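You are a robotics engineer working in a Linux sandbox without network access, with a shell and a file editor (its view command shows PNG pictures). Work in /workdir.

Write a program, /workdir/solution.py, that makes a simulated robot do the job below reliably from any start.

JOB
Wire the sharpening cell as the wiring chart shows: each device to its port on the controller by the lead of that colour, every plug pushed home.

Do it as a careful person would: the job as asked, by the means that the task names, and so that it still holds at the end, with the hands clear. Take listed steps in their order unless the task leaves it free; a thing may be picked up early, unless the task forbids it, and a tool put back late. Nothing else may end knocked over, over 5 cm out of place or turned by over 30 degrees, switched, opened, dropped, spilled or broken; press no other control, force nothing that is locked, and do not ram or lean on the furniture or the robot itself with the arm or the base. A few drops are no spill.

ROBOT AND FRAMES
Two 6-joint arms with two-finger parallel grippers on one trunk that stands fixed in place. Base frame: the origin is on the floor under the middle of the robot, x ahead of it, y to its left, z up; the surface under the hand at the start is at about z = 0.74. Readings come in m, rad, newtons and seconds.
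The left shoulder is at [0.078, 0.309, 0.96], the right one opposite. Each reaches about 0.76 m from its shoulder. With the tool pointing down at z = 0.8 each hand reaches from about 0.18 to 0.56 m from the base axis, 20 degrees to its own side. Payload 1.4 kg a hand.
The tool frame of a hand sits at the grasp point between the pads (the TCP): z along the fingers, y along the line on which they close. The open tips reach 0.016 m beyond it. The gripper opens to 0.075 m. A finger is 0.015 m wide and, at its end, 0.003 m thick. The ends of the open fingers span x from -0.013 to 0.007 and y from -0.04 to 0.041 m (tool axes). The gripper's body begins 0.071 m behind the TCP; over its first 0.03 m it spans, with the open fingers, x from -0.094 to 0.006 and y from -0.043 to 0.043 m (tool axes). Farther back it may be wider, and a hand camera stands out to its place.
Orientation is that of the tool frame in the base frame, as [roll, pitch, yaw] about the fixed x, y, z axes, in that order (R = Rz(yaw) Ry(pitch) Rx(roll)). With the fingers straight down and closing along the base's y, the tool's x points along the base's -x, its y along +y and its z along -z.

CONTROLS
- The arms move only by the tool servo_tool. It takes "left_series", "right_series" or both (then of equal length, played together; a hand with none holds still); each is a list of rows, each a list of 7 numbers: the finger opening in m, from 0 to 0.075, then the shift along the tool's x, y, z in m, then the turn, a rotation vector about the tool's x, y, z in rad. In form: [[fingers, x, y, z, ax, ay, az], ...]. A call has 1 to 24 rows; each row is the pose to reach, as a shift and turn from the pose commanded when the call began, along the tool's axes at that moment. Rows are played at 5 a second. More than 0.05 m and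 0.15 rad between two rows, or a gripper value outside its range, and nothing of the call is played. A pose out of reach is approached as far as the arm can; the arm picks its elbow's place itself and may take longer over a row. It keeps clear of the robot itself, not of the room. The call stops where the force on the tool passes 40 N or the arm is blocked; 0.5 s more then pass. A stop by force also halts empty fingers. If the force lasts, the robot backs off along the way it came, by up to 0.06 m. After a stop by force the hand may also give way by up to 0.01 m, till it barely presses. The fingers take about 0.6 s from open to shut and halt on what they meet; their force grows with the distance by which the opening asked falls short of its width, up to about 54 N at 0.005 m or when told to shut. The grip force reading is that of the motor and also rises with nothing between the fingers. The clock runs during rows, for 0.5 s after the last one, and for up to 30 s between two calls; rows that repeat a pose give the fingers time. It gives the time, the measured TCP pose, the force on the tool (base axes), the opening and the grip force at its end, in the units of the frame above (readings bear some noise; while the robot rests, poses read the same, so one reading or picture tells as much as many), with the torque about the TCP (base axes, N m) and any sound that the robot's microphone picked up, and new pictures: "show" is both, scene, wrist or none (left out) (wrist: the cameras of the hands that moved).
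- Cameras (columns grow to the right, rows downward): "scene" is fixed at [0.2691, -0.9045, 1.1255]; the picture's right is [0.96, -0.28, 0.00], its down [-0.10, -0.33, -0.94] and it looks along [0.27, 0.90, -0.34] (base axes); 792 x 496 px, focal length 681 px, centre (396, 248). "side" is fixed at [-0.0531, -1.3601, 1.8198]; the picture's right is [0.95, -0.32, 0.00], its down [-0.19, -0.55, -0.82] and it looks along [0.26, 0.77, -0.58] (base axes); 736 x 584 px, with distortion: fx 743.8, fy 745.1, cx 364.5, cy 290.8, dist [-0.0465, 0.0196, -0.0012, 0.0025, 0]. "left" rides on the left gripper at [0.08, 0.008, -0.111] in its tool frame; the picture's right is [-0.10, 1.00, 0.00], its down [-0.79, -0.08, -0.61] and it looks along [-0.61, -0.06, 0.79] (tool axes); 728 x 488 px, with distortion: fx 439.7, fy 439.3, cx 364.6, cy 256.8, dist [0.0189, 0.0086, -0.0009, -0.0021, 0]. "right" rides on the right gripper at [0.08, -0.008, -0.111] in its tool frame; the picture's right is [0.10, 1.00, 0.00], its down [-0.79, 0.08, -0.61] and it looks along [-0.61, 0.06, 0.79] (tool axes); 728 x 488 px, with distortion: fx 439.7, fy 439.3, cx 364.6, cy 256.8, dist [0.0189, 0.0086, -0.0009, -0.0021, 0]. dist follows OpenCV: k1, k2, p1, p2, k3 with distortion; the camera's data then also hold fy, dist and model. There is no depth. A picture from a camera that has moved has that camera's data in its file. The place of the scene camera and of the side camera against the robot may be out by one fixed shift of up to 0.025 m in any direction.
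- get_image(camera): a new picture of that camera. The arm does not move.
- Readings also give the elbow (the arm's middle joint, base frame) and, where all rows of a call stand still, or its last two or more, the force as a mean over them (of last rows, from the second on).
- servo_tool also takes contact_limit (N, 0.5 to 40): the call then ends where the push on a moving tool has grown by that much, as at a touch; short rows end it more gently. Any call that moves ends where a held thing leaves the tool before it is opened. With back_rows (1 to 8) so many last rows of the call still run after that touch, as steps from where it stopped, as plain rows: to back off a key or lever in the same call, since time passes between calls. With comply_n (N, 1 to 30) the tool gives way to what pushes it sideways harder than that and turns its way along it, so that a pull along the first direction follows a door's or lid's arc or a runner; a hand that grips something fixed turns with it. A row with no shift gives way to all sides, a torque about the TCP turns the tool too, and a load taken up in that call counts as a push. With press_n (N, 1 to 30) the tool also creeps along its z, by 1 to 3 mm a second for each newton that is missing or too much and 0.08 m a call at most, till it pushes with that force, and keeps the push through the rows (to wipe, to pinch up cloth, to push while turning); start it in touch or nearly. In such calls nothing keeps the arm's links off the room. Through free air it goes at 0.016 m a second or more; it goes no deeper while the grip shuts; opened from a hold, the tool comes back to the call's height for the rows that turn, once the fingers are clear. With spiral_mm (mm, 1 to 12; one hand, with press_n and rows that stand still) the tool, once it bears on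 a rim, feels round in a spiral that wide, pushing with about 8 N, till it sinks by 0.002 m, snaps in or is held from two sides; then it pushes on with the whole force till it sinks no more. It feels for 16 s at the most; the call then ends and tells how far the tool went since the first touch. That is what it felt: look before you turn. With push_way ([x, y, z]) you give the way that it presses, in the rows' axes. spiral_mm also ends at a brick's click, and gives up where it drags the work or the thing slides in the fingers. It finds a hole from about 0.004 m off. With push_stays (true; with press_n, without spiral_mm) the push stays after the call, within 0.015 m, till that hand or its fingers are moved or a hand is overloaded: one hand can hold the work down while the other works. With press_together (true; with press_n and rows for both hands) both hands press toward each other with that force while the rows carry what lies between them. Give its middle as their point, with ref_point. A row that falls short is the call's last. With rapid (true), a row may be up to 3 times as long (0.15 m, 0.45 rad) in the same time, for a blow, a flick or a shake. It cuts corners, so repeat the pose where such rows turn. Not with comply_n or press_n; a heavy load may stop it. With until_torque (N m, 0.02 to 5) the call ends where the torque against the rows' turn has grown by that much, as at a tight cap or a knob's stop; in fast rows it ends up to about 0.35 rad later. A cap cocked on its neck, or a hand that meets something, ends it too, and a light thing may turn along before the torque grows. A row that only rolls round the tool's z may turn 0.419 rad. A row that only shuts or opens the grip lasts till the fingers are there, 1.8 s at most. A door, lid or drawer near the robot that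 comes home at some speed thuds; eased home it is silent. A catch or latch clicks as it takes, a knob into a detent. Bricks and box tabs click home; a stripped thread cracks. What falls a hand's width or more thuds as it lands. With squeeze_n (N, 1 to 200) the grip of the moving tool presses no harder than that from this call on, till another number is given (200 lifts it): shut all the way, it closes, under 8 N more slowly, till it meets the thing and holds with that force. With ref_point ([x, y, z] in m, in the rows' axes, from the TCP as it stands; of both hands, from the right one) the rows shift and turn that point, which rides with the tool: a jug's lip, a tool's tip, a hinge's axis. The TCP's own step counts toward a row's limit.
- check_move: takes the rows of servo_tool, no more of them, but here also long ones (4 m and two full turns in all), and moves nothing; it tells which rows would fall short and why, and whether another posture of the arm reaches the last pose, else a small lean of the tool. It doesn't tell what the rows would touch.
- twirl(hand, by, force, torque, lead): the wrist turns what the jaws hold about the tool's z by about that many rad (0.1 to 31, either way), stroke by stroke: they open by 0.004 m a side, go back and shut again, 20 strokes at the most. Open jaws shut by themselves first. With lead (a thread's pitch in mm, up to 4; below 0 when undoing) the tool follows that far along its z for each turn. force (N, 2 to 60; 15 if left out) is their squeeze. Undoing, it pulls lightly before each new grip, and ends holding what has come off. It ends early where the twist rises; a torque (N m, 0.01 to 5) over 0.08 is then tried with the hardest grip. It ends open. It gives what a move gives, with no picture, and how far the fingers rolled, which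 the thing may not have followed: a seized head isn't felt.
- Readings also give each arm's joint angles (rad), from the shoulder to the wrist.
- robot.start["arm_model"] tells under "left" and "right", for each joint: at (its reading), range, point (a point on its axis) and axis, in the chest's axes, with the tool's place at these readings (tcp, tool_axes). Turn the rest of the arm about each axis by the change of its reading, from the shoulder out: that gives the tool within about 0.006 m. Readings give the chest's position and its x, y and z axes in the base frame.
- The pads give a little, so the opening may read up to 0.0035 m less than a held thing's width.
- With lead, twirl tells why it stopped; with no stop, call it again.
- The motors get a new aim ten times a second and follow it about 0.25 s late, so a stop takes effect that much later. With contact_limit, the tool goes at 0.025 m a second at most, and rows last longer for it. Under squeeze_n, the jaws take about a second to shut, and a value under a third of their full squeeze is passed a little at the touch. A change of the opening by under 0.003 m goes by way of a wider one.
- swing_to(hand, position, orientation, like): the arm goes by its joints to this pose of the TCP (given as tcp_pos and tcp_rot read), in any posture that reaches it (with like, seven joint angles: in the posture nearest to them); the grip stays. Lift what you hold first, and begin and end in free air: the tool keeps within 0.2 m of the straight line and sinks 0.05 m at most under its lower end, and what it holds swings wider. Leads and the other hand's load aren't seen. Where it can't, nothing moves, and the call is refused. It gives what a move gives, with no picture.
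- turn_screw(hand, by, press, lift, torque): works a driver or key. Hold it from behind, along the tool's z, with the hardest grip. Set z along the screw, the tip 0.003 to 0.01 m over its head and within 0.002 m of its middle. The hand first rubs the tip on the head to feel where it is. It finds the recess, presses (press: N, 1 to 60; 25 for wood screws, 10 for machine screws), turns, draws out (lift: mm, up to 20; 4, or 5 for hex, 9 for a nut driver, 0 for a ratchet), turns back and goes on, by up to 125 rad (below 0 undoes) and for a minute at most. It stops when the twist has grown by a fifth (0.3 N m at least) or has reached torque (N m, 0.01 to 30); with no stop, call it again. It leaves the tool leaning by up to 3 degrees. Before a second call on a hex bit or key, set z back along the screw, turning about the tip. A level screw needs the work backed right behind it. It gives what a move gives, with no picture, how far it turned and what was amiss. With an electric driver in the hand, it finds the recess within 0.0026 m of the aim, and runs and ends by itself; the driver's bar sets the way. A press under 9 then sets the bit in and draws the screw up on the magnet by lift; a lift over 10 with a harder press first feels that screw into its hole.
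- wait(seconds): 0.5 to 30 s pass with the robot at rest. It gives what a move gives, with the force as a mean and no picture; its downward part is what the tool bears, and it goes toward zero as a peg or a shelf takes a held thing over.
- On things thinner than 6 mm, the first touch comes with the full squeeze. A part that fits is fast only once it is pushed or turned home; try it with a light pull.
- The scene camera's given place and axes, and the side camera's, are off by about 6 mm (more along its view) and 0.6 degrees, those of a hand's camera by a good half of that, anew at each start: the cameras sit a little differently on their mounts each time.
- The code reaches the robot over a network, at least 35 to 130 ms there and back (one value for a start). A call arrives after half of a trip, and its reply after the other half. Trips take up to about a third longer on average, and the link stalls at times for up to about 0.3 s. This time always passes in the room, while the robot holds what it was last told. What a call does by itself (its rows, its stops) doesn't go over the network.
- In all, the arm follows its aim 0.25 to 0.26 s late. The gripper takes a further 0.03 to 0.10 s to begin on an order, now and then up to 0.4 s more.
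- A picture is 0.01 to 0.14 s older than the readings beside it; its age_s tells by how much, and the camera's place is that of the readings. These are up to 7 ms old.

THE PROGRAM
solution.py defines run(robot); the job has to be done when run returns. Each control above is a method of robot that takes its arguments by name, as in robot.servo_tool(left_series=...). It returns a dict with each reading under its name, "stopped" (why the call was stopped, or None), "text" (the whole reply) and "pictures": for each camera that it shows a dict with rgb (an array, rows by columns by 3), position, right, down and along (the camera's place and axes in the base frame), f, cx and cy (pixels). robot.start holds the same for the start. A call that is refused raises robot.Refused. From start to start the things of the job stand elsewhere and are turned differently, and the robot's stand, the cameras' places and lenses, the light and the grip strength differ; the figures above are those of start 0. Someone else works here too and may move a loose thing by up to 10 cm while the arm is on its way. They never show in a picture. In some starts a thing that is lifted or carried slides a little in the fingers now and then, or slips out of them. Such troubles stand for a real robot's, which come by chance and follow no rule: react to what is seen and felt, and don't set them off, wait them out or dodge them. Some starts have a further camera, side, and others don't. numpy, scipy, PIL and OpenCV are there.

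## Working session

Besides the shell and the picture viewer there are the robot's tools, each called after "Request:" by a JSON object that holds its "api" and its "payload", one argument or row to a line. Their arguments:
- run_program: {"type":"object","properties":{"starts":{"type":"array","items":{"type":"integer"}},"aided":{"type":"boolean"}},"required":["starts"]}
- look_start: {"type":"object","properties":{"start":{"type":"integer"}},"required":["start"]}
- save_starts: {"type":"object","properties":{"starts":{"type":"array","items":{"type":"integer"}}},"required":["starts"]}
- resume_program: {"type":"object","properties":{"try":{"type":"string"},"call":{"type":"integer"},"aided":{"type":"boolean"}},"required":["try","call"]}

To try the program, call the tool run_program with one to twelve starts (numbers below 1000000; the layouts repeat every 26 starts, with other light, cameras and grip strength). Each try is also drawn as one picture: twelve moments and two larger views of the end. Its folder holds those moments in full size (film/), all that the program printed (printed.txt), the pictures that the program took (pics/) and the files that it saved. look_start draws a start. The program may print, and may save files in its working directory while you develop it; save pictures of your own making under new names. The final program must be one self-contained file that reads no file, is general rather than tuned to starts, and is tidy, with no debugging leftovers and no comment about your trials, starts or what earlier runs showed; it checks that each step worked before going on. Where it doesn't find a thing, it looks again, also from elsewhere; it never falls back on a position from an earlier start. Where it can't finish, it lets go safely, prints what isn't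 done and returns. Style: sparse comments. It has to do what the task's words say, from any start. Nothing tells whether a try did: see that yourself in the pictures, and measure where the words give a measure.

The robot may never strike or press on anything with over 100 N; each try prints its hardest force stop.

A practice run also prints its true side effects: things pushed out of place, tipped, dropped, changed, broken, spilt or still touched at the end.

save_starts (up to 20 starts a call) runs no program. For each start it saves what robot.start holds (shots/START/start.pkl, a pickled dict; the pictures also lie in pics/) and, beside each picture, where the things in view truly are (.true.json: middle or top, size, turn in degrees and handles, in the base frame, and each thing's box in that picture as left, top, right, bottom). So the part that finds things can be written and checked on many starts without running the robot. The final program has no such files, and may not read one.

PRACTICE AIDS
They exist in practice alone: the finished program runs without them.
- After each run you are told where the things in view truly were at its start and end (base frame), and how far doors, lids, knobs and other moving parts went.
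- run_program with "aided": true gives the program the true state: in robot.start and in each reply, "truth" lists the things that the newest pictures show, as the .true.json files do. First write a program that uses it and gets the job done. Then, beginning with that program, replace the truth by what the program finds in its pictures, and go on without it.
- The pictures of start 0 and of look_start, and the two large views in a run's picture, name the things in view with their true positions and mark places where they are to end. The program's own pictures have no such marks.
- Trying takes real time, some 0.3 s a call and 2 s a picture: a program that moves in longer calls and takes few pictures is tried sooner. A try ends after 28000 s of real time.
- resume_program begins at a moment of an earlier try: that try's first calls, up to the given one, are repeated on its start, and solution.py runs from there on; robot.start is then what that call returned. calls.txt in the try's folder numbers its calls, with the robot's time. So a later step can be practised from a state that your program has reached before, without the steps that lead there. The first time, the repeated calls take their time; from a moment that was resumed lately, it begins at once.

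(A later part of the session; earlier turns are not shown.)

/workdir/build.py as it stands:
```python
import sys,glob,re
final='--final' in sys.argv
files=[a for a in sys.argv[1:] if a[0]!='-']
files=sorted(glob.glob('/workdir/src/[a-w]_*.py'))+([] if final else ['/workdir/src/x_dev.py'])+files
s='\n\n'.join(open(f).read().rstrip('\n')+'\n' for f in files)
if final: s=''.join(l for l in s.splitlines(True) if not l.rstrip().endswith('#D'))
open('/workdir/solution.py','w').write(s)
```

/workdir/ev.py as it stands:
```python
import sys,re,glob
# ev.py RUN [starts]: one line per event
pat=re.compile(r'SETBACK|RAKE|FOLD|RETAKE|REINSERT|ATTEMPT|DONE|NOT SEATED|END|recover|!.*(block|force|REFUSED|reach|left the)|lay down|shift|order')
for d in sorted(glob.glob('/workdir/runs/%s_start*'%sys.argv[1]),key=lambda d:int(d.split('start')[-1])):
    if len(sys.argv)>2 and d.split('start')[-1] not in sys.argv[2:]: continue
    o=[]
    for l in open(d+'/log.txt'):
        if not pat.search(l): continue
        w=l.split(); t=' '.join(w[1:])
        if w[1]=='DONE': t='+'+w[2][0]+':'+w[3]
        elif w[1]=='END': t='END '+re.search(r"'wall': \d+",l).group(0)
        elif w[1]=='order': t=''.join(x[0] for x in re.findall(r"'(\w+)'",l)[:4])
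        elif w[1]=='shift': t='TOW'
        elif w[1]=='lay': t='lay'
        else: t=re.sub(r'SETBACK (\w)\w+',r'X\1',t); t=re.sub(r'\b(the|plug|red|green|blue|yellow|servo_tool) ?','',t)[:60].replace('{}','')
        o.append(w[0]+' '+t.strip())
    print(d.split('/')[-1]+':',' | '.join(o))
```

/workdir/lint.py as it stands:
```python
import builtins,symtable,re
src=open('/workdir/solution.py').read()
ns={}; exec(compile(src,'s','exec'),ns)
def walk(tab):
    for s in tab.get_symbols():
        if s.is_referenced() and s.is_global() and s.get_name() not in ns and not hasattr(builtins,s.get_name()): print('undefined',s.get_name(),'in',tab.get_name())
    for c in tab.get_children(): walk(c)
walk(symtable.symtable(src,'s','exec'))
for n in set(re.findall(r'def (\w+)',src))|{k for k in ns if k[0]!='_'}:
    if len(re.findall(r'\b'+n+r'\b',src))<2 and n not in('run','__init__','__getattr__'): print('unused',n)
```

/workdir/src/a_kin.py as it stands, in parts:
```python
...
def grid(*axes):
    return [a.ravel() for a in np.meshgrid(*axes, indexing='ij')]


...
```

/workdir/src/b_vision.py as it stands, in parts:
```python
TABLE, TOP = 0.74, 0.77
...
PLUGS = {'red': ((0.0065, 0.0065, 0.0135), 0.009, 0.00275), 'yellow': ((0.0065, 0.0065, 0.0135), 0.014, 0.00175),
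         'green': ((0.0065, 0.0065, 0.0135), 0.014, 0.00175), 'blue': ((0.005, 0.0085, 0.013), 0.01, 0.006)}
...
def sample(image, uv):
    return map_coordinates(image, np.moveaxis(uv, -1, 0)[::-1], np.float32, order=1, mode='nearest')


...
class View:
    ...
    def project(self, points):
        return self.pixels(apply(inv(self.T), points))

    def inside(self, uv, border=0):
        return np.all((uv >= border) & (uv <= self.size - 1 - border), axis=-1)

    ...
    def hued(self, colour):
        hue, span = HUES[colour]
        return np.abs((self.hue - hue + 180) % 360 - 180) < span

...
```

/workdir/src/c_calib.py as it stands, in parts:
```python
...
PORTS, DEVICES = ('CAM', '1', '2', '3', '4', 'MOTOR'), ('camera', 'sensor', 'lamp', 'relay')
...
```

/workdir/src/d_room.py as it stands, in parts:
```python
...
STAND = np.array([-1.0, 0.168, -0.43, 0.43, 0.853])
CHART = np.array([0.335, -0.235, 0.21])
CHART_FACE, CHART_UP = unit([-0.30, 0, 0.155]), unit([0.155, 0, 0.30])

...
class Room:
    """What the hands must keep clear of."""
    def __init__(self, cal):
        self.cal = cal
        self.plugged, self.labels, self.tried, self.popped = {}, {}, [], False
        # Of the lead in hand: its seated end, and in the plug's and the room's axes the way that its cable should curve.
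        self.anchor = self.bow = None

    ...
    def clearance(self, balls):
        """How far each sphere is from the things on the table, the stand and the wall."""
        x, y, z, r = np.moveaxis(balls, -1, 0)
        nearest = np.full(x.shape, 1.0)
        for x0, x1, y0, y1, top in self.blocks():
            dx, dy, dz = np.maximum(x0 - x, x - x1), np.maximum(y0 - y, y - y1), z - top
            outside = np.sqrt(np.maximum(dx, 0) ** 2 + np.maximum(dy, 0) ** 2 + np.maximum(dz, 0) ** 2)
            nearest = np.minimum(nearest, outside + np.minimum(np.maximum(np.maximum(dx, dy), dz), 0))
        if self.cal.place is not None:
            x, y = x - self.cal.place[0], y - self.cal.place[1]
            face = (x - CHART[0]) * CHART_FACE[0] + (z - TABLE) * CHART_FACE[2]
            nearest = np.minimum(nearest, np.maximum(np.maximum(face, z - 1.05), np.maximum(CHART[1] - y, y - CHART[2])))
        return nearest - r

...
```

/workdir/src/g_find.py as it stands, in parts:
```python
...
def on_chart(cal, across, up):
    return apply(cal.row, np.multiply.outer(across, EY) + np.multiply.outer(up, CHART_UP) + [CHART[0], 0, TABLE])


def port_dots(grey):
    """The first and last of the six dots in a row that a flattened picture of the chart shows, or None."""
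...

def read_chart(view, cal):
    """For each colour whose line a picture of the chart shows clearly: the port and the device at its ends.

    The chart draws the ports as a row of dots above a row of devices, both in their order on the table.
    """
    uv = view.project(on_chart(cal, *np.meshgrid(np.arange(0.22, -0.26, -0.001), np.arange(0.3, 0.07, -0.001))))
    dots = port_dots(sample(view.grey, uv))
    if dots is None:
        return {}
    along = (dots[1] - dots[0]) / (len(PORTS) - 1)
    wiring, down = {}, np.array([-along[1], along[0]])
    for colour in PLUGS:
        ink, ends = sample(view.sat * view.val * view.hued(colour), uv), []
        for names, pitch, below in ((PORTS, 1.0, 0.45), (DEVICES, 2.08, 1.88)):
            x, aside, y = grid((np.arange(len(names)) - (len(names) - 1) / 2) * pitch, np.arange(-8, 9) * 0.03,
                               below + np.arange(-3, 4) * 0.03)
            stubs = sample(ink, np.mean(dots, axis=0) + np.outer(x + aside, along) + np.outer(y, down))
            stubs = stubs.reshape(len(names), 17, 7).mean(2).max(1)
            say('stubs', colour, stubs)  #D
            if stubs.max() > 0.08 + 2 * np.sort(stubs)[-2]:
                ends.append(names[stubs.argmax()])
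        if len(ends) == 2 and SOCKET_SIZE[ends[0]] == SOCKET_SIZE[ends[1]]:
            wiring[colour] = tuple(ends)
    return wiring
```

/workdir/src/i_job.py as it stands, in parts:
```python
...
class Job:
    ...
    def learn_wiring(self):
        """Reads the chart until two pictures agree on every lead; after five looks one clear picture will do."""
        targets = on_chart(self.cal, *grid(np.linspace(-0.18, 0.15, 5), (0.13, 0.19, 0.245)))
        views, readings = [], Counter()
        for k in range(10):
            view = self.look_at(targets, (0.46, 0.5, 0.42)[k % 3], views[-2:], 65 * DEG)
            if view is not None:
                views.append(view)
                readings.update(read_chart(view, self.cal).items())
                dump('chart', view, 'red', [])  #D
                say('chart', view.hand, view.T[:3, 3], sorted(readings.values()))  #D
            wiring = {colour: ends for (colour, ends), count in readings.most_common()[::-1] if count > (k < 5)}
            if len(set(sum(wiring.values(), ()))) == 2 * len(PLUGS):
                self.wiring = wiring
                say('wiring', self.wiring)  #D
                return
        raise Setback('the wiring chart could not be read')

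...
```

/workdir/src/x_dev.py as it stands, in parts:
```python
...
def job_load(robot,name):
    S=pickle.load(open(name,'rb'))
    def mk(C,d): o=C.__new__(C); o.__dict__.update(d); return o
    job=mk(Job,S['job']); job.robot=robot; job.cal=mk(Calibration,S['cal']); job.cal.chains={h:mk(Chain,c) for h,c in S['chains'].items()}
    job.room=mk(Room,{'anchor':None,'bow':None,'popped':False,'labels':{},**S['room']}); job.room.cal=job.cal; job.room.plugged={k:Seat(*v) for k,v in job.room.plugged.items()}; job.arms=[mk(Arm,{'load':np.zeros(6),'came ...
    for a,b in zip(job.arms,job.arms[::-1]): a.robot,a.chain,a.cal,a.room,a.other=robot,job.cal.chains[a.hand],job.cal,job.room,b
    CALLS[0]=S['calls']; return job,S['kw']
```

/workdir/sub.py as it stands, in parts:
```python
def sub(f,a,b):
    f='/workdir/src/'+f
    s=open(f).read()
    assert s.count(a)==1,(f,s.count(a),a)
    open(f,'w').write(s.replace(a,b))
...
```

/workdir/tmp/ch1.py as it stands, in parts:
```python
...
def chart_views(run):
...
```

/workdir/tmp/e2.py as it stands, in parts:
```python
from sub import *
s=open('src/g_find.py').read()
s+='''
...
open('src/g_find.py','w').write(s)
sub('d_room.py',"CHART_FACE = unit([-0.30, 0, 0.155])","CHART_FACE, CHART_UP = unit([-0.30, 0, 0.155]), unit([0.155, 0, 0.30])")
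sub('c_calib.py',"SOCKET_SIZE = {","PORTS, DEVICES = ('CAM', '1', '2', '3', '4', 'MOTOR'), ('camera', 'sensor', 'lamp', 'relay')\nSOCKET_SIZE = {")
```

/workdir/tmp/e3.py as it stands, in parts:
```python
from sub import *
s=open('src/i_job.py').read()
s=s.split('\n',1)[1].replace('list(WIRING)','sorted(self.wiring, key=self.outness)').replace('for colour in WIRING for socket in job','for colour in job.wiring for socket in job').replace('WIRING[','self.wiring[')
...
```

```bash
cd /workdir && cp -r src old/src_044 && cat > tmp/e1.py <<'E'
from sub import *
sub('d_room.py','''CHART = np.array([0.335, -0.235, 0.21])
CHART_FACE''','''CHART_FOOT, CHART_HALF = 0.335, 0.225
CHART_FACE''')
sub('d_room.py','''        self.cal = cal
        self.plugged,''','''        self.cal, self.chart = cal, 0.0
        self.plugged,''')
sub('d_room.py','''            face = (x - CHART[0]) * CHART_FACE[0] + (z - TABLE) * CHART_FACE[2]
            nearest = np.minimum(nearest, np.maximum(np.maximum(face, z - 1.05), np.maximum(CHART[1] - y, y - CHART[2])))
''','''            face = (x - CHART_FOOT) * CHART_FACE[0] + (z - TABLE) * CHART_FACE[2]
            nearest = np.minimum(nearest, np.maximum(np.maximum(face, z - 1.05), np.abs(y - self.chart) - CHART_HALF))
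''')
sub('g_find.py','[CHART[0], 0, TABLE]','[CHART_FOOT, 0, TABLE]')
sub('g_find.py','''def read_chart(view, cal):
    """For each colour whose line a picture of the chart shows clearly: the port and the device at its ends.

    The chart draws the ports as a row of dots above a row of devices, both in their order on the table.
    """
    uv = view.project(on_chart(cal, *np.meshgrid(np.arange(0.22, -0.26, -0.001), np.arange(0.3, 0.07, -0.001))))
    dots = port_dots(sample(view.grey, uv))
    if dots is None:
        return {}
    along = (dots[1] - dots[0]) / (len(PORTS) - 1)
    wiring, down = {}, np.array([-along[1], along[0]])
    for colour in PLUGS:
        ink, ends = sample(view.sat * view.val * view.hued(colour), uv), []
''','''def read_chart(view, room):
    """Notes where the chart stands; returns the port and the device at the ends of each line that a picture shows clearly.

    The chart draws the ports as a row of dots above a row of devices, both in their order on the table.
    """
    across = np.arange(0.45, -0.45, -0.001)
    uv = view.project(on_chart(room.cal, *np.meshgrid(across, np.arange(0.31, 0.06, -0.001))))
    dots = port_dots(sample(view.grey, uv))
    if dots is None:
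        return {}
    middle, along = np.mean(dots, axis=0), (dots[1] - dots[0]) / (len(PORTS) - 1)
    room.chart = across[int(middle[0])]
    wiring, down = {}, np.array([-along[1], along[0]])
    for colour in PLUGS:
        ink, ends = sample(view.sat * view.val * view.hued(colour), uv) * view.inside(uv), []
''')
sub('g_find.py','''sample(ink, np.mean(dots, axis=0) + np.outer''','''sample(ink, middle + np.outer''')
sub('i_job.py','''        targets = on_chart(self.cal, *grid(np.linspace(-0.18, 0.15, 5), (0.13, 0.19, 0.245)))
        views, readings = [], Counter()
        for k in range(10):
            view''','''        views, readings = [], Counter()
        for k in range(10):
            middle = self.room.chart + (0 if readings else (0, 0.12, 0, -0.12)[k % 4])
            targets = on_chart(self.cal, *grid(middle + np.linspace(-0.17, 0.17, 5), (0.12, 0.18, 0.245)))
            view''')
sub('i_job.py','read_chart(view, self.cal)','read_chart(view, self.room)')
sub('i_job.py',"sorted(readings.values()))  #D","sorted(readings.values()), self.room.chart)  #D")
sub('x_dev.py',"'popped':False,","'popped':False,'chart':0.0,")
E
PYTHONPATH=$PYTHONPATH:. python3 tmp/e1.py && python3 build.py && python3 lint.py | grep -v "in top"; grep -n "CHART\[" src/*.py
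cat > tmp/ch3.py <<'E'
from tmp.ch1 import *
W={'red':('MOTOR','relay'),'yellow':('3','sensor'),'green':('2','lamp'),'blue':('CAM','camera')}
for run in sorted(glob.glob('runs/04[34]_*')):
    run=run[5:]
    cal,vs=chart_views(run); room=Room(cal); o=[]
    for v in vs:
        t=time.time(); w=read_chart(v,room)
        o.append('%d%s@%.3f'%(len(w),'' if all(W[c]==e for c,e in w.items()) else ' WRONG',room.chart))
    print(run,o,'%.2f'%(time.time()-t))
E
PYTHONPATH=$PYTHONPATH:. python3 tmp/ch3.py
```

```text
unused NUM
unused job_load
unused LOG
043_start1013 ['4@-0.005', '4@0.002'] 0.08
043_start1014 ['4@-0.009', '4@-0.011'] 0.08
043_start1015 ['4@0.022', '4@0.025'] 0.08
043_start1016 ['4@-0.018', '4@-0.010'] 0.08
043_start1017 ['4@-0.032', '4@-0.040'] 0.08
043_start1018 ['4@0.003', '4@0.012'] 0.08
043_start1019 ['4@-0.002', '4@0.005'] 0.08
043_start1020 ['4@0.020', '4@0.027'] 0.09
043_start1021 ['4@-0.017', '4@-0.008'] 0.09
043_start1022 ['4@-0.029', '4@-0.026'] 0.09
043_start1023 ['4@0.019', '4@0.023'] 0.08
043_start1024 ['4@0.027', '3@0.015'] 0.09
044_start1025 ['4@-0.012', '4@-0.005'] 0.08
044_start1026 ['4@-0.021', '4@-0.023'] 0.09
044_start1027 ['4@-0.025', '4@-0.032'] 0.09
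044_start1028 ['4@-0.001', '3@-0.009'] 0.08
044_start1029 ['4@-0.032', '4@-0.026'] 0.08
044_start1030 ['4@0.080', '4@0.087', '4@0.097', '4@0.081', '4@0.089', '4@0.097', '4@0.081', '4@0.088', '3@0.098', '4@0.081'] 0.08
044_start1031 ['4@0.049', '4@0.055'] 0.08
044_start1032 ['4@-0.016', '4@-0.028'] 0.08
044_start1033 ['4@-0.003', '4@-0.010'] 0.08
044_start1034 ['4@-0.018', '4@-0.015'] 0.08
044_start1035 ['4@-0.005', '4@-0.010'] 0.08
044_start1036 ['4@0.028', '3@0.021'] 0.08
```

```bash
cd /workdir && python3 ev.py 044 | sed -E 's/ \| [0-9]+ \+[a-z]:[A-Za-z0-9]+/ +/g' | cut -c1-900
```

```text
044_start1025: 39 ygbr + + | 227 Xg another cable is caught with + + + + + + | 920 END 'wall': 2162
044_start1026: 39 gybr + + + + | 426 RETAKE fingers caught more than + + + + | 834 END 'wall': 2034
044_start1027: 39 ygbr + + + | 328 RETAKE hands did not meet to pass | 347 RETAKE hands did not meet to pass + + | 558 Xb lies badly for hands | 571 TOW | 677 ATTEMPT failed is held badly for its socket + + | 814 Xr lies badly for hands | 827 TOW + | 969 END 'wall': 2224
044_start1028: 39 ygbr + + + + + + + | 648 NOT SEATED lamp + | 776 Xg left arm cannot reach a pose | 801 Xg hands cannot pass | 801 lay | 824 Xg is no longer where it was | 837 TOW + | 972 END 'wall': 2256
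044_start1029: 39 ygbr + + + + + | 518 Xb is not between fingers | 563 Xb is not between fingers | 563 lay + + + | 900 END 'wall': 2191
044_start1030: 57 END 'wall': 139
044_start1031: 39 brgy + | 236 ATTEMPT failed did not go into camera + + + + + + | 759 Xy is no longer where it was | 771 Xy lies badly for hands | 786 TOW | 817 Xy lies badly for hands | 832 TOW | 851 ATTEMPT failed fingers did not catch cable | 851 TOW + | 986 NOT SEATED CAM | 1020 Xb another cable is caught with | 1060 Xb is not between fingers | 1092 RETAKE is not seen in fingers | 1093 Xb is not seen in fingers | 1093 lay | 1115 TOW + | 1282 END 'wall': 2688
044_start1032: 39 gybr + + + + | 395 Xb lies badly for hands | 408 TOW + | 656 ATTEMPT failed did not go into camera + + | 808 Xr fingers do not get down to | 825 TOW + | 972 END 'wall': 2176
044_start1033: 39 bygr + + + | 332 Xy lies badly for hands | 348 TOW + + + + | 695 Xr hands cannot pass | 695 lay | 772 RETAKE fingers caught more than + | 860 END 'wall': 2171
044_start1034: 40 ygbr + + + + + | 512 RETAKE hands did not meet to pass + + | 689 Xr is out of reach | 702 TOW | 712 ATTEMPT failed fingers did not catch cable | 712 TOW | 722 ATTEMPT failed fingers did not catch cable | 722 Xr cable is out of reach + | 850 END 'wall': 2003
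044_start1035: 39 gybr | 71 RETAKE fingers caught more than + + + | 547 ATTEMPT failed did not go into sensor | 646 ATTEMPT failed did not go into sensor | 730 ATTEMPT failed did not go into sensor | 732 Xy does not go into sensor | 732 lay + + | 923 Xb lies badly for hands | 936 TOW | 948 ATTEMPT failed fingers did not catch cable | 948 TOW | 965 ATTEMPT failed fingers did not catch cable | 965 Xb cable is out of reach | 993 Xb hands cannot pass | 993 lay | 1016 TOW + + + | 1388 END 'wall': 2893
044_start1036: 39 gybr + + + + + | 579 ATTEMPT failed is held badly for its socket + + | 715 Xr lies badly for hands | 733 TOW + | 873 END 'wall': 2096
```

```bash
cd /workdir && for s in 1028 1031 1032 1033; do echo == $s; grep -E "stands|NOT SEATED|DONE" runs/044_start$s/log.txt | cut -c1-150; done
```

```text
== 1028
 106 DONE yellow 3 (-0.013 0.999 0.030)
 179 DONE yellow sensor 
 260 DONE green 2 (0.984 -0.177 -0.029)
 360 DONE green lamp 
 432 DONE blue CAM (0.999 -0.045 0.001)
 529 DONE blue camera 
 625 DONE red MOTOR (0.981 -0.195 -0.007)
 633 stands camera height 0.30 miss -0.80 slant 49.54 tilt 1.65 0.83 0 
 633 stands sensor height 0.42 miss -0.18 slant 50.09 tilt 0.77 0.82 0 
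 635 stands CAM height -0.84 miss -0.36 slant 47.32 tilt 3.20 0.85 0.03279 
 635 stands 2 height 0.23 miss -0.0001055 slant 47.94 tilt 3.96 0.86 0.04615 
 635 stands 3 height 0.48 miss 0.31 slant 49.47 tilt 3.01 0.83 0 
 635 stands MOTOR height -0.17 miss -0.04229 slant 53.82 tilt 3.25 0.81 0 
 640 stands lamp height 0.27 miss -0.67 slant 49.75 tilt 1.07 0 0.78 
 642 stands lamp height 0.07608 miss 6.49 slant 56.78 tilt 1.54 0 0.74 
 645 stands lamp height -0.84 miss 13.71 slant 56.36 tilt 4.51 0.0597 0.66 
 648 stands lamp height -0.53 miss 11.13 slant 49.09 tilt 1.67 0 0.80 
 648 NOT SEATED lamp 
 741 DONE red relay 
 751 stands camera height -0.07562 miss -0.83 slant 49.63 tilt 2.19 0.87 0 
 751 stands sensor height 0.49 miss -0.13 slant 50.20 tilt 1.01 0.82 0 
 753 stands CAM height -0.65 miss -0.29 slant 47.76 tilt 3.87 0.92 0.03279 
 753 stands 2 height 0.61 miss 0.05513 slant 48.40 tilt 2.21 0.85 0 
 753 stands 3 height 0.06591 miss 0.18 slant 49.78 tilt 4.05 0.83 0 
 753 stands MOTOR height -0.14 miss 0.05826 slant 54.07 tilt 4.21 0.82 0.0137 
 758 stands relay height 0.48 miss -0.02059 slant 49.08 tilt 4.73 0.85 0 
 951 DONE green lamp 
 962 stands camera height -0.20 miss -0.92 slant 49.79 tilt 2.30 0.85 0.05085 
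 962 stands sensor height 0.34 miss -0.0328 slant 50.50 tilt 1.21 0.82 0 
 964 stands CAM height -1.00 miss -0.35 slant 48.20 tilt 4.25 0.98 0.01613 
 964 stands 2 height 0.49 miss 0.06686 slant 48.85 tilt 1.98 0.83 0 
 964 stands 3 height -0.11 miss 0.02127 slant 50.20 tilt 3.84 0.84 0 
 964 stands MOTOR height -0.24 miss -0.02117 slant 54.45 tilt 4.26 0.82 0 
 969 stands lamp height 0.42 miss -0.23 slant 50.22 tilt 2.86 0.82 0 
 969 stands relay height 0.49 miss -0.15 slant 49.64 tilt 4.62 0.87 0 
== 1031
 111 DONE blue CAM (-1.000 -0.010 -0.008)
 278 DONE blue camera 
 356 DONE red MOTOR (0.634 -0.773 0.009)
 454 DONE red relay 
 538 DONE green 2 (0.986 -0.168 0.007)
 641 DONE green lamp 
 736 DONE yellow 3 (0.984 0.179 0.013)
 967 DONE yellow sensor 
 977 stands camera height -0.28 miss -1.25 slant 53.51 tilt 2.93 0.85 0 
 977 stands sensor height 0.40 miss 0.12 slant 50.85 tilt 2.50 0.82 0 
 979 stands CAM height 4.09 miss -0.75 slant 52.69 tilt 7.55 0.94 0.02857 
 979 stands 2 height 0.55 miss -0.09039 slant 49.64 tilt 3.72 0.85 0 
 979 stands 3 height 0.21 miss -0.26 slant 49.34 tilt 3.21 0.83 0.01515 
 979 stands MOTOR height 1.23 miss -0.88 slant 51.30 tilt 1.31 0.71 0 
 981 stands CAM height 3.46 miss -1.35 slant 64.04 tilt 8.47 0.89 0.05405 
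 981 stands MOTOR height 0.61 miss -0.99 slant 53.30 tilt 1.69 0.83 0 
 983 stands CAM height 3.52 miss 0.65 slant 51.86 tilt 7.04 0.88 0.04545 
 986 stands CAM height 2.35 miss -1.18 slant 48.70 tilt 11.37 0.76 0 
 986 NOT SEATED CAM 
 988 stands lamp height 1.45 miss 0.03976 slant 50.66 tilt 1.38 0.83 0 
 988 stands relay height 0.97 miss -0.33 slant 49.92 tilt 1.37 0.82 0 
 990 stands lamp height 0.25 miss 0.61 slant 53.07 tilt 3.73 0.77 0.01351 
 990 stands relay height 0.51 miss 0.25 slant 60.29 tilt 1.85 0.77 0 
1027 stands camera height -0.51 miss -1.37 slant 49.39 tilt 2.65 0.85 0.05 
1027 stands sensor height -0.12 miss 0.34 slant 49.98 tilt 3.91 0.83 0 
1031 stands 2 height 0.87 miss 0.0151 slant 50.57 tilt 2.65 0.86 0 
1031 stands 3 height 0.73 miss 0.07904 slant 49.67 tilt 0.77 0.82 0 
1031 stands MOTOR height 1.17 miss -0.89 slant 50.26 tilt 1.30 0.72 0 
1033 stands 2 height 1.40 miss -0.12 slant 61.34 tilt 2.05 0.78 0 
1033 stands 3 height 1.20 miss -0.33 slant 59.13 tilt 0.94 0.78 0 
1033 stands MOTOR height 0.33 miss -1.35 slant 54.70 tilt 1.44 0.82 0 
1035 stands lamp height 1.58 miss 0.08808 slant 50.76 tilt 0.95 0.82 0 
1035 stands relay height 0.89 miss -0.39 slant 50.00 tilt 2.17 0.82 0 
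1037 stands lamp height 0.60 miss 0.36 slant 53.37 tilt 3.05 0.76 0 
1037 stands relay height 0.70 miss 0.41 slant 60.45 tilt 1.42 0.77 0 
1257 DONE blue CAM 
1266 stands camera height 0.06196 miss -1.41 slant 53.47 tilt 5.82 0.97 0 
1266 stands sensor height 0.71 miss 0.24 slant 50.95 tilt 1.65 0.82 0 
1268 stands sensor height 0.83 miss -0.46 slant 48.61 tilt 0.71 0.74 0 
1270 stands CAM height 0.09785 miss -0.64 slant 51.96 tilt 3.26 0.70 0.24 
1270 stands 2 height 0.83 miss 0.08755 slant 49.45 tilt 3.51 0.85 0 
1270 stands 3 height 0.39 miss -0.36 slant 49.16 tilt 2.11 0.82 0.03077 
1270 stands MOTOR height 1.21 miss -0.79 slant 51.06 tilt 1.38 0.71 0 
1272 stands CAM height 0.54 miss -0.66 slant 63.33 tilt 2.31 0.63 0.13 
1272 stands 2 height 0.95 miss -0.17 slant 59.15 tilt 3.93 0.84 0.04054 
1272 stands MOTOR height 0.12 miss -1.09 slant 52.97 tilt 2.12 0.83 0 
1274 stands lamp height 1.62 miss -0.0707 slant 50.98 tilt 0.28 0.82 0 
1274 stands relay height 0.61 miss -0.37 slant 50.18 tilt 2.14 0.83 0 
1276 stands lamp height 0.89 miss 0.49 slant 52.53 tilt 2.76 0.81 0 
1279 stands lamp height 1.09 miss -0.20 slant 49.82 tilt 2.33 0.81 0 
== 1032
 119 DONE green 2 (0.779 0.627 -0.002)
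 221 DONE green lamp 
 306 DONE yellow 3 (0.986 0.165 0.001)
 382 DONE yellow sensor 
 494 DONE blue CAM (1.000 -0.007 0.007)
 695 DONE blue camera 
 770 DONE red MOTOR (-0.987 0.156 0.023)
 947 DONE red relay 
 957 stands camera height 1.60 miss -0.38 slant 49.23 tilt 3.75 0.92 0 
 957 stands sensor height 0.33 miss 0.06006 slant 49.60 tilt 2.09 0.82 0 
 959 stands camera height 1.20 miss 0.31 slant 54.16 tilt 4.22 0.93 0 
 961 stands camera height 0.19 miss 0.41 slant 48.62 tilt 6.60 0.86 0 
 965 stands CAM height 0.94 miss -0.80 slant 52.20 tilt 1.21 0.79 0.11 
 965 stands 2 height 1.04 miss -0.26 slant 49.65 tilt 0.36 0.75 0.08824 
 965 stands 3 height 0.51 miss -0.50 slant 49.42 tilt 1.84 0.70 0.0303 
 965 stands MOTOR height 0.50 miss -0.07933 slant 51.39 tilt 3.66 0.84 0 
 967 stands CAM height -1.03 miss -0.20 slant 60.71 tilt 6.09 0.71 0.14 
 967 stands 2 height 0.78 miss -0.18 slant 55.17 tilt 2.37 0.84 0 
 969 stands lamp height 0.04311 miss -0.38 slant 48.40 tilt 1.58 0.76 0 
 969 stands relay height 0.51 miss -0.004296 slant 51.41 tilt 2.92 0.84 0 
== 1033
 136 DONE blue CAM (0.999 0.041 0.004)
 233 DONE blue camera 
 319 DONE yellow 3 (0.661 0.750 -0.005)
 430 DONE yellow sensor 
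 513 DONE green 2 (0.874 0.486 -0.001)
 596 DONE green lamp 
 667 DONE red MOTOR (-0.989 0.150 -0.005)
 839 DONE red relay 
 847 stands camera height 1.05 miss -0.15 slant 49.42 tilt 3.13 0.92 0.01667 
 847 stands sensor height 0.14 miss -0.003921 slant 49.90 tilt 2.20 0.82 0 
 849 stands camera height 0.99 miss 0.11 slant 53.75 tilt 4.26 0.87 0 
 853 stands CAM height 1.55 miss -0.57 slant 51.95 tilt 3.33 0.74 0.12 
 853 stands 2 height 0.66 miss -0.23 slant 49.24 tilt 2.19 0.84 0 
 853 stands 3 height 0.33 miss -0.18 slant 48.99 tilt 3.51 0.72 0.04412 
 853 stands MOTOR height 0.57 miss -0.0174 slant 51.02 tilt 3.22 0.84 0 
 855 stands CAM height -0.09431 miss -0.36 slant 50.22 tilt 4.81 0.94 0.03077 
 857 stands lamp height 0.68 miss -0.13 slant 48.07 tilt 1.33 0.83 0 
 857 stands relay height 0.16 miss -0.05699 slant 51.04 tilt 4.12 0.82 0 
```

```bash
cd /workdir && cat src/h_hands.py
```

```text
def between_pads(H, colour, gap):
    """The pose that a plug takes between shut pads, given how far apart they stay."""
    phi, s = grip_of(H)
    R = turns(-EY, phi) @ H[:3, :3]
    before = np.arctan2(R[1, 0], R[0, 0])
    psi = (np.round(before / (5 * DEG)) + np.arange(-12, 13)) * 5 * DEG
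    grips = held(phi, psi, 0.0)
    width = width_in(colour, grips)
    miss = np.abs(width - PAD_GIVE - gap) + (width > width_in(colour, H) + 0.002)
    best = ((miss / 0.0005) ** 2 + ((psi - before) / 0.45) ** 2 + 1.5 * (np.abs(np.sin(2 * psi)) > 0.1)).argmin()
    if miss[best] > 0.0016:
        raise Setback('the %s plug is not between the fingers' % colour)
    R = grips[best, :3, :3]
    return frame(R, apply(H, s * EZ) * [1, 0, 1] - s * R[:, 2])


def in_hand(arm, colour, depth=0.0006, tipping=0.005, suspect=False):
    """Looks how the plug sits in the fingers; depth and tipping tell how little is known of that."""
    expected = between_pads(arm.plug, colour, arm.gap)
    view = arm.look()
    ray = expected[:3, 3] - view.mount[:3, 3]
    B = frame(turns(EY, np.arctan2(ray[0], ray[2])), np.zeros(3))

    def fit(slid, tipped, depth, tipping):
        H = frame(turns(EY, tipped), PAD) @ shifted(expected, slid * expected[:3, 2] - PAD)
        H, agree, disagree = fit_plug([view], colour, inv(B) @ H, [0.004, 0.0006, depth, 0.008, tipping, 0.008],
                                      [inv(B) @ view.mount])
        doubt = 5 * abs(slid) + 0.4 * abs(tipped) + 0.08 * bool(tipped)
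        return (agree - disagree) / (agree + disagree + 0.05) - doubt, B @ H

    score, H = fit(0, 0, depth, tipping)
    displaced = norm((H - expected)[::2, 3]) > 0.0012 + 1.5 * depth
    if score < 0.6 or displaced:
        gone = lacking(view, colour, inv(view.mount) @ expected) > 0.1
        say('in hand: slid?', score, gripinfo(H), gone)  #D
        moves = [(0, k * 0.2) for k in (-3, -2, -1, 1, 2, 3) if gone or suspect]
        moves += [(k * 0.005, 0) for k in range(-2, 3) if gone or suspect or displaced or depth > 0.001]
        moved = max((fit(*move, 0.002, max(tipping, 0.025)) for move in moves), key=lambda option: option[0], default=[0])
        if gone or moved[0] > (max(score, 0.55) if suspect else 0.65):
            score, H = moved
        else:
            # It is in its place, but its cable or the background blurs its outline.
            say('in hand: blurred', moved[0])  #D
            score, H = 0.5, H if apart(H, expected)[0] < 0.0025 else expected
    say('in hand', arm.hand, gripinfo(arm.plug), '->', gripinfo(H), score, arm.gap, truthof(view, view.tool @ H, colour))  #D
    view.fitted = inv(view.mount) @ H
    dump('hand', [view], colour)  #D
    if score < 0.25:
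        raise Setback('the %s plug is not seen in the fingers' % colour)
    arm.plug = H
    return view


def park(arm):
    T = frame(attitude(0, 25 * DEG), [0.3, 0.36 * arm.side, 1.04])
    if apart(arm.T, T)[0] > 0.03:
        arm.travel(T)


def fold(arm):
    """Shuts the empty fingers, which then hide less; they open again if they meet something."""
    if arm.opening > 0:
        arm.grip(0.0, 3)
        if arm.gap > 0.0008:
            say('FOLD caught', arm.gap)  #D
            arm.grip(0.05, 3)


def pick(arm, colour, plug, front):
    """Takes a loose plug by its front or its rear and lifts it."""
    def aim():
        cost, T, opening = picking(arm, plug, colour, front)
        if not np.isfinite(cost):
            raise Awkward('the %s plug is out of reach' % colour)
        say('aim', cost, gripinfo(inv(T) @ plug.pose), 'skew', np.arcsin(T[:3, 1] @ plug.pose[:3, 2]) / DEG, 'tilt', np.arcsin(T[2, 1]) / DEG, 'q2', arm.postures(T)[2])  #D
        # The fingers stay shut down to this height, so that no cable that arches above gets between them.
        height = 0.021 + 0.016 * np.tan(min(np.arcsin(abs(plug.pose[2, 2])), 65 * DEG))
        if height > 0.05:
            arm.opening = opening
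        return T, unit(EZ - T[2, 1] * T[:3, 1]), opening, height

    park(arm.other)
    fold(arm)
    T, up, opening, height = aim()
    try:
        arm.travel(T, short_by=0.055 * up)
        view = arm.look()
        plug = find_again(view, plug, colour, arm.room)
        dump('hover', view, colour, [inv(view.T) @ plug.pose] if plug else [])  #D
        if plug is None:
            raise Setback('the %s plug is no longer where it was' % colour)
        T, up, opening, height = aim()
        if apart(arm.T, T)[1] > 0.6:
            arm.travel(T, short_by=0.055 * up)
        arm.move(shifted(T, 0.055 * up), 0.015)
        arm.move(shifted(T, height * up), 0.012, 0.003)
        arm.grip(opening, 3)
        arm.move(shifted(T, 0.018 * up), 0.012, 0.002)
        view = arm.look()
        P, agree, disagree = fit_plug([view], colour, plug.pose, [0.004, 0.004, 0.004, 0.03, 0.03, 0.15])
        ray = P[:3, 3] - view.T[:3, 3]
        P = shifted(P, -ray / ray[2] * max(P[2, 3] - plug.pose[2, 3] - 0.001, 0))
        dump('low', view, colour)  #D
        say('low', (P - plug.pose)[:3, 3] * 1e3, agree, disagree, truthof(view, P, colour))  #D
        if agree - 0.6 * disagree < 0.35:
            raise Setback('the %s plug is no longer where it was' % colour)
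        T = P @ inv(plug.pose) @ T
        arm.move(shifted(T, 0.01 * up), 0.006, 0.0015)
        arm.move(T, 0.004)
        arm.settle(T, (0.0018, 0.0018, 0.0012), tries=2)
        arm.settle(T, 0.0035, tries=4)
        say('touch', (arm.T - T)[:3, 3] * 1e3, 'load', arm.load * 1e3)  #D
        if apart(arm.T, T)[0] > 0.006:
            raise Awkward('the fingers do not get down to the %s plug' % colour)
        H = inv(arm.T) @ P
        arm.grip(0.0, 4)
        say('shut', arm.hand, gripinfo(H), arm.gap, arm.reply['stopped'])  #D
        arm.plug = between_pads(H, colour, arm.gap)
    finally:
        arm.room.tried.append(T)
    lift_clear(arm, colour)


def lift_clear(arm, colour):
    """Lifts a plug that has just been gripped, and puts it back if another lead's cable comes up with it."""
    T = arm.T
    for rise, depth, tipping in ((0.04, 0.0015, 0.06), (0.035, 0.001, 0.02)):
        arm.withdraw(0, rise, 0.012)
        if not in_jaws(in_hand(arm, colour, depth, tipping), colour, arm.room) or len(arm.room.tried) > 5:
            return
    arm.move(shifted(T, 0.004 * EZ), 0.01)
    let_go(arm)
    raise Setback('another cable is caught with the %s plug' % colour)


def taking(giver, colour, socket):
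    """The grips by which the other hand may take a held plug, their costs, and the plug's poses when home."""
    taker = giver.other
    rear, rear_costs = rear_grips(colour)
    if grip_of(giver.plug)[1] > 0:
        grips, (costs, homes) = rear, insertion(taker, socket, colour, rear)
        costs = costs + rear_costs
    else:
        (grips, costs), homes = front_grips(colour), None
        later = insertion(giver, socket, colour, rear)[0] + rear_costs
        good = later < later.min() + 1.5
        costs = costs + [np.min(crowding(taker, G, giver, rear[good], colour) + later[good], initial=np.inf) for G in grips]
    return grips, costs + crowding(giver, giver.plug, taker, grips, colour), homes


def take(giver, colour, P, G):
    """Brings a held plug to the pose P, where the other hand shuts on it with the grip G."""
    taker = giver.other
    giver.travel(P @ inv(giver.plug), 0.025)
    seen = in_hand(giver, colour)
    if crowding(giver, giver.plug, taker, G[None], colour)[0] > 7.5:
        raise Setback('the %s plug has shifted in the fingers' % colour)
    P = giver.T @ giver.plug
    taker.opening = width_in(colour, G) + SPREAD + 0.012
    taker.travel(backed(P @ inv(G), 0.05))
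    for back in (0.03, 0.012):
        taker.move(backed(P @ inv(G), back), 0.012, 0.002)
        view = taker.look()
        before = P  #D
        P = aligned(view, colour, P, 0.008 + 0.3 * back)
        camera = shifted(giver.T @ seen.mount, P[:3, 3] - (giver.T @ giver.plug)[:3, 3])
        Q, agree, disagree = fit_plug([view, seen], colour, P, [0.003] * 3 + [0.05] * 3, [view.T, camera])
        say('take', (inv(taker.T) @ Q - inv(taker.T) @ before)[:3, 3] * 1e3, np.degrees(apart(P, Q)[1]), agree, disagree, truthof(view, Q, colour))  #D
        dump('take', [view], colour)  #D
        if disagree > 0.45 * agree:
            raise Setback('the other hand does not make out the %s plug' % colour)
        P = Q
        taker.opening = width_in(colour, G) + SPREAD
    before = giver.T @ giver.plug
    taker.move(P @ inv(G), 0.005, 0.001)
    H = inv(taker.T) @ giver.T @ giver.plug @ inv(before) @ P
    say('at', (H - G)[:3, 3] * 1e3, 'giver moved', apart(giver.T @ giver.plug, before)[0] * 1e3, 'load', taker.load * 1e3)  #D
    if apart(G, H)[0] > 0.0035:
        raise Setback('the hands did not meet to pass the %s plug' % colour)
    for squeeze, excess in ((10, 0.001), (200, 0.0003)):
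        taker.grip(0.0, 6, squeeze_n=squeeze)
        say('squeeze', squeeze, (taker.gap - width_in(colour, G)) * 1e3)  #D
        if taker.gap > width_in(colour, G) + excess:
            taker.grip(taker.gap + SPREAD, 3, squeeze_n=200)
            raise Setback('the fingers caught more than the %s plug' % colour)
    taker.plug = between_pads(H, colour, taker.gap)


def hand_over(giver, colour, socket, spot, anchor):
    """Passes a plug to the other hand, which takes it by the free end."""
    taker, shun = giver.other, []
    while taker.plug is None:
        cost, P, G = meeting(giver, taker, *taking(giver, colour, socket), spot, anchor, shun)
        if not np.isfinite(cost) or len(shun) == 3:
            raise Setback('the hands cannot pass the %s plug' % colour)
        say('meet', giver.hand, cost, P[:3, 3], P[:3, 2], gripinfo(G), 'q2', giver.postures(P @ inv(giver.plug))[2], taker.postures(P @ inv(G))[2])  #D
        try:
            take(giver, colour, P, G)
        except Setback:
            say('RETAKE', sys.exc_info()[1])  #D
            shun.append((P, G))
            if apart(taker.T, giver.T)[0] < 0.1:
                taker.grip(taker.gap + SPREAD if taker.opening == 0 else taker.opening, 3)
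                taker.withdraw(0.05)
            park(taker)
            in_hand(giver, colour)
    giver.grip(giver.gap + SPREAD, 3)
    giver.plug = None
    giver.withdraw(0.03, pace=0.01)
    giver.withdraw(0.035, pace=0.02)
    park(giver)
    in_hand(taker, colour, 0.0025, 0.02)


def pin_at(arm, colour, R, place):
    """The tool's pose that puts the held plug's tip at a place, with the plug turned as R."""
    return frame(R, place - R @ pin_tip(colour)) @ inv(arm.plug)


def opening_of(socket, view, cal, level):
    """Where a picture shows a socket's opening, by the marks around it if it is hidden."""
    places = apply(cal.row, MARKS)
    marks = view.marks()
    pairs = match_marks(marks, places, 0.005)
    uv = view.project(cal.socket(socket))
    if len(pairs):
        weight = 1 / (np.linalg.norm(places[pairs[:, 0]] - cal.socket(socket), axis=1) + 0.015) ** 2
        uv = uv + np.average(marks[pairs[:, 1], :2] - view.project(places[pairs[:, 0]]), 0, weight)
    say('hole', list(SOCKETS).index(socket) in pairs[:, 0], len(pairs), uv - view.project(cal.socket(socket)))  #D
    return view.on_level(uv, level)


def lower(arm, colour, R, place, within):
    """Lets the pin down on a place until it rests there, within so much, or is well below it; returns its offset."""
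    tip, stalls = apply(arm.plug, pin_tip(colour)), 0
    T = pin_at(arm, colour, R, place + 0.004 * EZ)
    arm.move(T, 0.004)
    arm.settle(T, (within, within, 0.002), tip, 5)
    lowest, grit, load = apply(arm.T, tip)[2], arm.grit.copy(), arm.load
    trace = [(apply(arm.T, tip) - place) * 1e3]  #D
    for _ in range(16):
        arm.settle(pin_at(arm, colour, R, np.r_[place[:2], lowest - 0.0022 - 0.001 * min(stalls, 2)]), 0.0008, tip, 1)
        at = apply(arm.T, tip)
        stalls, lowest = (stalls + 1, lowest) if at[2] > lowest - 0.0006 else (0, at[2])
        # What stops the pin is not the joints' friction.
        arm.grit, arm.load = grit.copy(), load
        trace.append((at - place) * 1e3)  #D
        if stalls >= 3 and norm((at - place)[:2]) < within or stalls == 7 or lowest < place[2] - 0.006:
            break
    say('lower', *['%.1f,%.1f,%.1f' % tuple(t) for t in trace], 'load', load * 1e3, truthof(None, arm.T @ arm.plug, colour))  #D
    return at - place


def push_home(arm, colour, level):
    """Presses the held plug down, harder step by step; returns whether it snapped home."""
    tip = apply(arm.plug, pin_tip(colour))
    depths, arm.springy = [level - apply(arm.T, tip)[2]], False
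    trace = []  #D
    for force in (4, 8, 11, 14, 17, 20):
        if arm.snapped or force > 14 and depths[0] < 0.0015 and depths[-1] < 0.006 or arm.press(force, tip):
            break
        depths.append(level - apply(arm.T, tip)[2])
        # A plug that goes home hard and without a jump may have a cable under it.
        arm.springy = arm.snapped and force >= 14 and depths[-1] - depths[-2] < 0.0024
        trace.append('%d:%.1f' % (force, (apply(arm.T, tip)[2] - level) * 1e3))  #D
    if arm.snapped:
        arm.press(10, tip)
    arm.relax()
    say('push', *trace, 'relaxed', (apply(arm.T, tip)[2] - level) * 1e3, arm.snapped, truthof(None, arm.T @ arm.plug, colour))  #D
    return arm.snapped


def cable_by(view, colour, hole):
    """The direction in which a picture with the held plug shows a cable lying on the seat round a hole, or None."""
    steps = np.arange(-0.011, 0.011, 0.0005)
    spots = np.c_[tuple(grid(steps, steps, 0.0017))]
    others = (view.vivid & (silhouette(view, colour, view.fitted, 0.002) == 0)).astype(np.uint8)
    # A cable that looks too thick hangs in the air, nearer to the camera.
    near = spots[sample(thinner(others, 0.0051 * view.scale(hole)), view.project(hole + spots)) > 0.5, :2]
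    if len(near): say('cable by', len(near), np.sort(np.linalg.norm(near, axis=1))[:12:11] * 1e3)  #D
    if len(near) < 100 or (np.linalg.norm(near, axis=1) < PLUGS[colour][0][1]).sum() < 12:
        return None
    normal = np.linalg.eigh(np.cov(near.T))[1][:, 0]
    return np.r_[normal * np.copysign(1, near.mean(0) @ normal), 0]


def rake(arm, colour, R, hole, way):
    """Pushes a cable away from a socket with the held plug's pin."""
    start = hole + 0.007 * (np.cross(EZ, way) - way)
    turn, length = grid(np.arange(-1, 2) * 40 * DEG, (0.025, 0.035, 0.045))
    ends = pin_at(arm, colour, R, start + turns(EZ, turn) @ way * length[:, None] - 0.001 * EZ)
    cost = strain(arm, ends, arm.gap)[0] - 100 * length * np.cos(turn)
    say('RAKE', way, cost.min(), length[cost.argmin()])  #D
    if np.isfinite(cost.min()):
        arm.withdraw(0, 0.012)
        arm.move(pin_at(arm, colour, R, start + 0.012 * EZ), 0.01)
        lower(arm, colour, R, start, 0.003)
        arm.move(ends[cost.argmin()], 0.004)
        arm.withdraw(0, 0.015)
        arm.move(pin_at(arm, colour, R, hole + 0.012 * EZ), 0.01)


def insert(arm, colour, socket):
    """One go at a socket with the held plug."""
    cal = arm.cal
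    (cost,), (home,) = insertion(arm, socket, colour, arm.plug[None])
    say('insert', colour, socket, arm.hand, cost, 'q2', arm.postures(home @ inv(arm.plug))[2])  #D
    if not np.isfinite(cost):
        raise Setback('the %s plug is held badly for its socket' % colour)
    R = home[:3, :3]
    arm.room.tried.append(home @ inv(arm.plug))
    arm.travel(pin_at(arm, colour, R, cal.socket(socket) + 0.018 * EZ), 0.025)
    view = in_hand(arm, colour)
    if cal.learn(view):
        note_labels(view, arm.room)
    hole = opening_of(socket, view, cal, TOP)
    away = unit((hole - view.T[:3, 3]) * [1, 1, 0])
    # With the pin's tip resting beside the opening, one picture tells how far apart they are.
    offset = lower(arm, colour, R, hole + away * beside(colour), 0.002)
    if norm(offset[:2]) > 0.006 or offset[2] > 0.006:
        raise Setback('something holds the %s plug back' % colour)
    view = in_hand(arm, colour)
    level = np.clip(apply(arm.T @ arm.plug, pin_tip(colour))[2], TOP - 0.008, TOP + 0.008)
    hole = opening_of(socket, view, cal, level)
    dump('socket', view, colour, marks=[hole])  #D
    way = cable_by(view, colour, hole)
    if way is not None:
        rake(arm, colour, R, hole, way)
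    spots = np.c_[tuple(grid(np.arange(-6, 7) * 0.0005, np.arange(-6, 7) * 0.0005, 0))]
    chance, drift = np.exp(-((spots ** 2).sum(1) - 0.3 * (spots @ away) ** 2) / 0.002 ** 2), np.zeros(3)
    for _ in range(4):
        aim = spots[chance.argmax()] - drift
        arm.withdraw(0, level + 0.006 - apply(arm.T @ arm.plug, pin_tip(colour))[2])
        arm.snapped = False
        offset = lower(arm, colour, R, hole + aim, 0.0008) * [1, 1, 0]
        say('landed', (aim + offset) * 1e3, 'away', away)  #D
        if norm(offset) < 0.005 and push_home(arm, colour, level) or arm.snapped:
            return
        chance *= 1 - 0.9 * np.exp(-((spots - aim - offset) ** 2).sum(1) / 0.0015 ** 2)
        drift = np.clip(0.6 * offset, -0.002, 0.002)
    raise Setback('the %s plug did not go into %s' % (colour, socket))


def seat_plug(arm, colour, socket, spot, anchor):
    """Passes a held plug between the hands until one has it right, and puts it in; returns that arm."""
    for _ in range(3):
        for _ in range(3):
            if insertion(arm, socket, colour, arm.plug[None])[0][0] < 12:
                break
            hand_over(arm, colour, socket, spot, anchor)
            arm = arm.other
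        if attempt(insert, arm, colour, socket):
            return arm
        arm.withdraw(0, 0.03)
        in_hand(arm, colour, suspect=True)
    raise Setback('the %s plug does not go into %s' % (colour, socket))


def let_go(arm):
    """Opens the fingers and draws them up out of the cable's way."""
    arm.grip(max(arm.gap + RELEASE + PAD_GIVE, 0.016), 3)
    arm.plug = None
    arm.withdraw(0.02, 0.015, 0.01)
    arm.leave()
    arm.follow(arm.column(arm.q, 0.92), 0.02)
    arm.opening = 0.05
    arm.follow(arm.column(arm.q, 0.96), 0.01)


def lay_down(arm, colour, places, costs):
    """Lays the held plug on the table at one of some places."""
    k, yaw, lean = grid(np.arange(len(places)), np.arange(-90, 91, 15) * DEG, np.arange(-15, 46, 10) * DEG)
    T = frame(attitude(yaw, lean), places[k])
    P = T @ arm.plug
    low = np.minimum(apply(P, np.array([pin_tip(colour), -0.02 * EZ]))[..., 2].min(1) - 0.005, T[:, 2, 3] - 0.016)
    T = shifted(T, np.outer(TABLE + 0.002 - low, EZ))
    cost = (costs[k] + strain(arm, T, 0.03)[0] + 3 * P[:, 2, 2] ** 2 + 0.5 * P[:, 0, 2]
            + 100 * np.maximum(arm.span(T) - 0.22, 0))
    T = T[cost.argmin()]
    say('lay down', T[:3, 3], cost.min())  #D
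    arm.travel(T, 0.02, 0.02 * EZ)
    arm.move(T, 0.006)
    let_go(arm)


def catch(arm, T):
    """Takes a cable between the fingers at the pose T."""
    park(arm.other)
    arm.opening = TOWING
    arm.room.tried.append(T)
    arm.travel(T, 0.025, 0.025 * EZ)
    arm.move(shifted(T, 0.015 * EZ), 0.01, 0.002)
    arm.move(T, 0.005)
    arm.settle(T, (0.002, 0.002, 0.001), tries=2)
    arm.grip(0.0, 4)
    say('tow', arm.hand, T[:3, 3], (arm.T - T)[:3, 3] * 1e3, 'gap', arm.gap)  #D
    if not 0.0005 < arm.gap < 0.005:
        let_go(arm)
        raise Setback('the fingers did not catch the cable')


def tow(arm, plug, places, costs):
    """Carries a plug by its held cable to one of some places."""
    T = arm.T
    hanging = min(norm(T[:3, 3] - plug), 0.15)
    k, share, yaw, pitch = grid(np.arange(len(places)), (1.0, 0.75, 0.5), np.arange(-1, 2) * 30 * DEG, np.arange(3) * 15 * DEG)
    shifts = (places[k] - plug) * [1, 1, 0] * share[:, None]
    ends = T[:3, 3] + shifts + (TABLE + 0.02 + 0.1 * hanging - T[2, 3]) * EZ
    goals = frame(turns(-EY, pitch) @ turns(EZ, yaw) @ T[:3, :3], ends)
    cost = (costs[k] + strain(arm, goals, TOWING)[0] + 4 * (1 - share) + 8 * short(np.linalg.norm(shifts, axis=1), 0.08)
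            + yaw ** 2 + pitch ** 2 + 10 * short(arm.room.clearance(np.insert(ends - 0.016 * EZ, 3, 0, axis=1)), 0.05))
    if arm.room.anchor is not None:
        cost += 60 * np.maximum(np.linalg.norm(ends - arm.room.anchor, axis=1) - min(0.32 - 1.2 * hanging, 0.22), 0)
    say('tow to', ends[cost.argmin()], cost.min(), share[cost.argmin()], yaw[cost.argmin()], pitch[cost.argmin()])  #D
    if np.isfinite(cost.min()):
        arm.travel(goals[cost.argmin()], 0.02, 0.025 * EZ, TOP + 0.05 + 0.5 * hanging)
        arm.move(goals[cost.argmin()], 0.006)
    let_go(arm)
```

```bash
cd /workdir && cat build.py && python3 build.py --final && python3 -m py_compile solution.py && wc solution.py && grep -nE "say\(|dump\(|#D|pickle|open\(|truth|traceback|TIMES|Spy|job_save|sys\." solution.py; awk 'length>125' solution.py | wc -l; awk '{ if (length>m) m=length } END {print m}' solution.py; awk 'length>120' solution.py | wc -l; python3 lint.py | grep -v "in top"; sed -n 1,30p solution.py; grep -c "^ *#" solution.py; grep -n "^ *#" solution.py
```

```text
import sys,glob,re
final='--final' in sys.argv
files=[a for a in sys.argv[1:] if a[0]!='-']
files=sorted(glob.glob('/workdir/src/[a-w]_*.py'))+([] if final else ['/workdir/src/x_dev.py'])+files
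s='\n\n'.join(open(f).read().rstrip('\n')+'\n' for f in files)
if final: s=''.join(l for l in s.splitlines(True) if not l.rstrip().endswith('#D'))
open('/workdir/solution.py','w').write(s)
  2403  15975 121274 solution.py
3
130
24
from collections import Counter, namedtuple
from functools import lru_cache
from itertools import combinations, permutations, product

import cv2
import numpy as np
from scipy.ndimage import map_coordinates
from scipy.spatial import cKDTree
from scipy.spatial.transform import Rotation as Rot

JOINTS = [0, 1, 3, 4, 5, 6]
DOWN = np.diag([-1.0, 1.0, -1.0])
EX, EY, EZ = np.eye(3)
DEG = np.pi / 180


def norm(v):
    return float(np.linalg.norm(v))


def unit(v):
    return np.asarray(v, float) / (norm(v) + 1e-12)


def rot(w):
    return cv2.Rodrigues(np.asarray(w, float).reshape(3))[0]


def rotvec(R):
    return Rot.from_matrix(R).as_rotvec()
23
175:# Half sizes of the body (thickness, width, length), and the pin's length and half width.
179:# Distances behind the body, and the radius of the cable's boot there.
239:        # Highlights are paler, and count where a vivid rim borders on them.
437:            # Stray edges would draw the plug along the line of sight.
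464:# The row of boxes, in its own frame: the origin lies amid the controller's ports, y runs along the sockets.
638:                # The marks of one picture share that posture's own small joint errors.
664:# The boxes, what stands on them, the wall and the door's lever, in the row's frame: x from, x to, y from, y to, top.
733:        # Of the lead in hand: its seated end, and in the plug's and the room's axes the way that its cable should curve.
779:# How far a joint's aim must lead it before it moves, backward and forward: unloaded, and per N m of load.
832:        # Which side of its play each joint lies on: the one that it is pulled to, or else as far as it has crossed.
1224:        # Only a plug that stands up is held well enough from behind to go straight into a socket.
1346:            # The cable has to leave the fingers on the side away from the camera.
1391:# A loose plug: its pose, and pairs of a picture and the plug's pose in that picture's camera.
1754:            # It is in its place, but its cable or the background blurs its outline.
1783:        # The fingers stay shut down to this height, so that no cable that arches above gets between them.
1938:        # What stops the pin is not the joints' friction.
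1953:        # A plug that goes home hard and without a jump may have a cable under it.
1966:    # A cable that looks too thick hangs in the air, nearer to the camera.
2003:    # With the pin's tip resting beside the opening, one picture tells how far apart they are.
2101:# For the right or left hand: places from which to look for the controller, then poses in the row's frame.
2108:# Where to look for a lost plug, from the middle between its lead's sockets.
2259:            # The port comes first: nothing tall stands by it that the cable could wind round.
2278:        # A cable keeps its curve, so the plug's roll decides where the lead's other end comes to lie.
```

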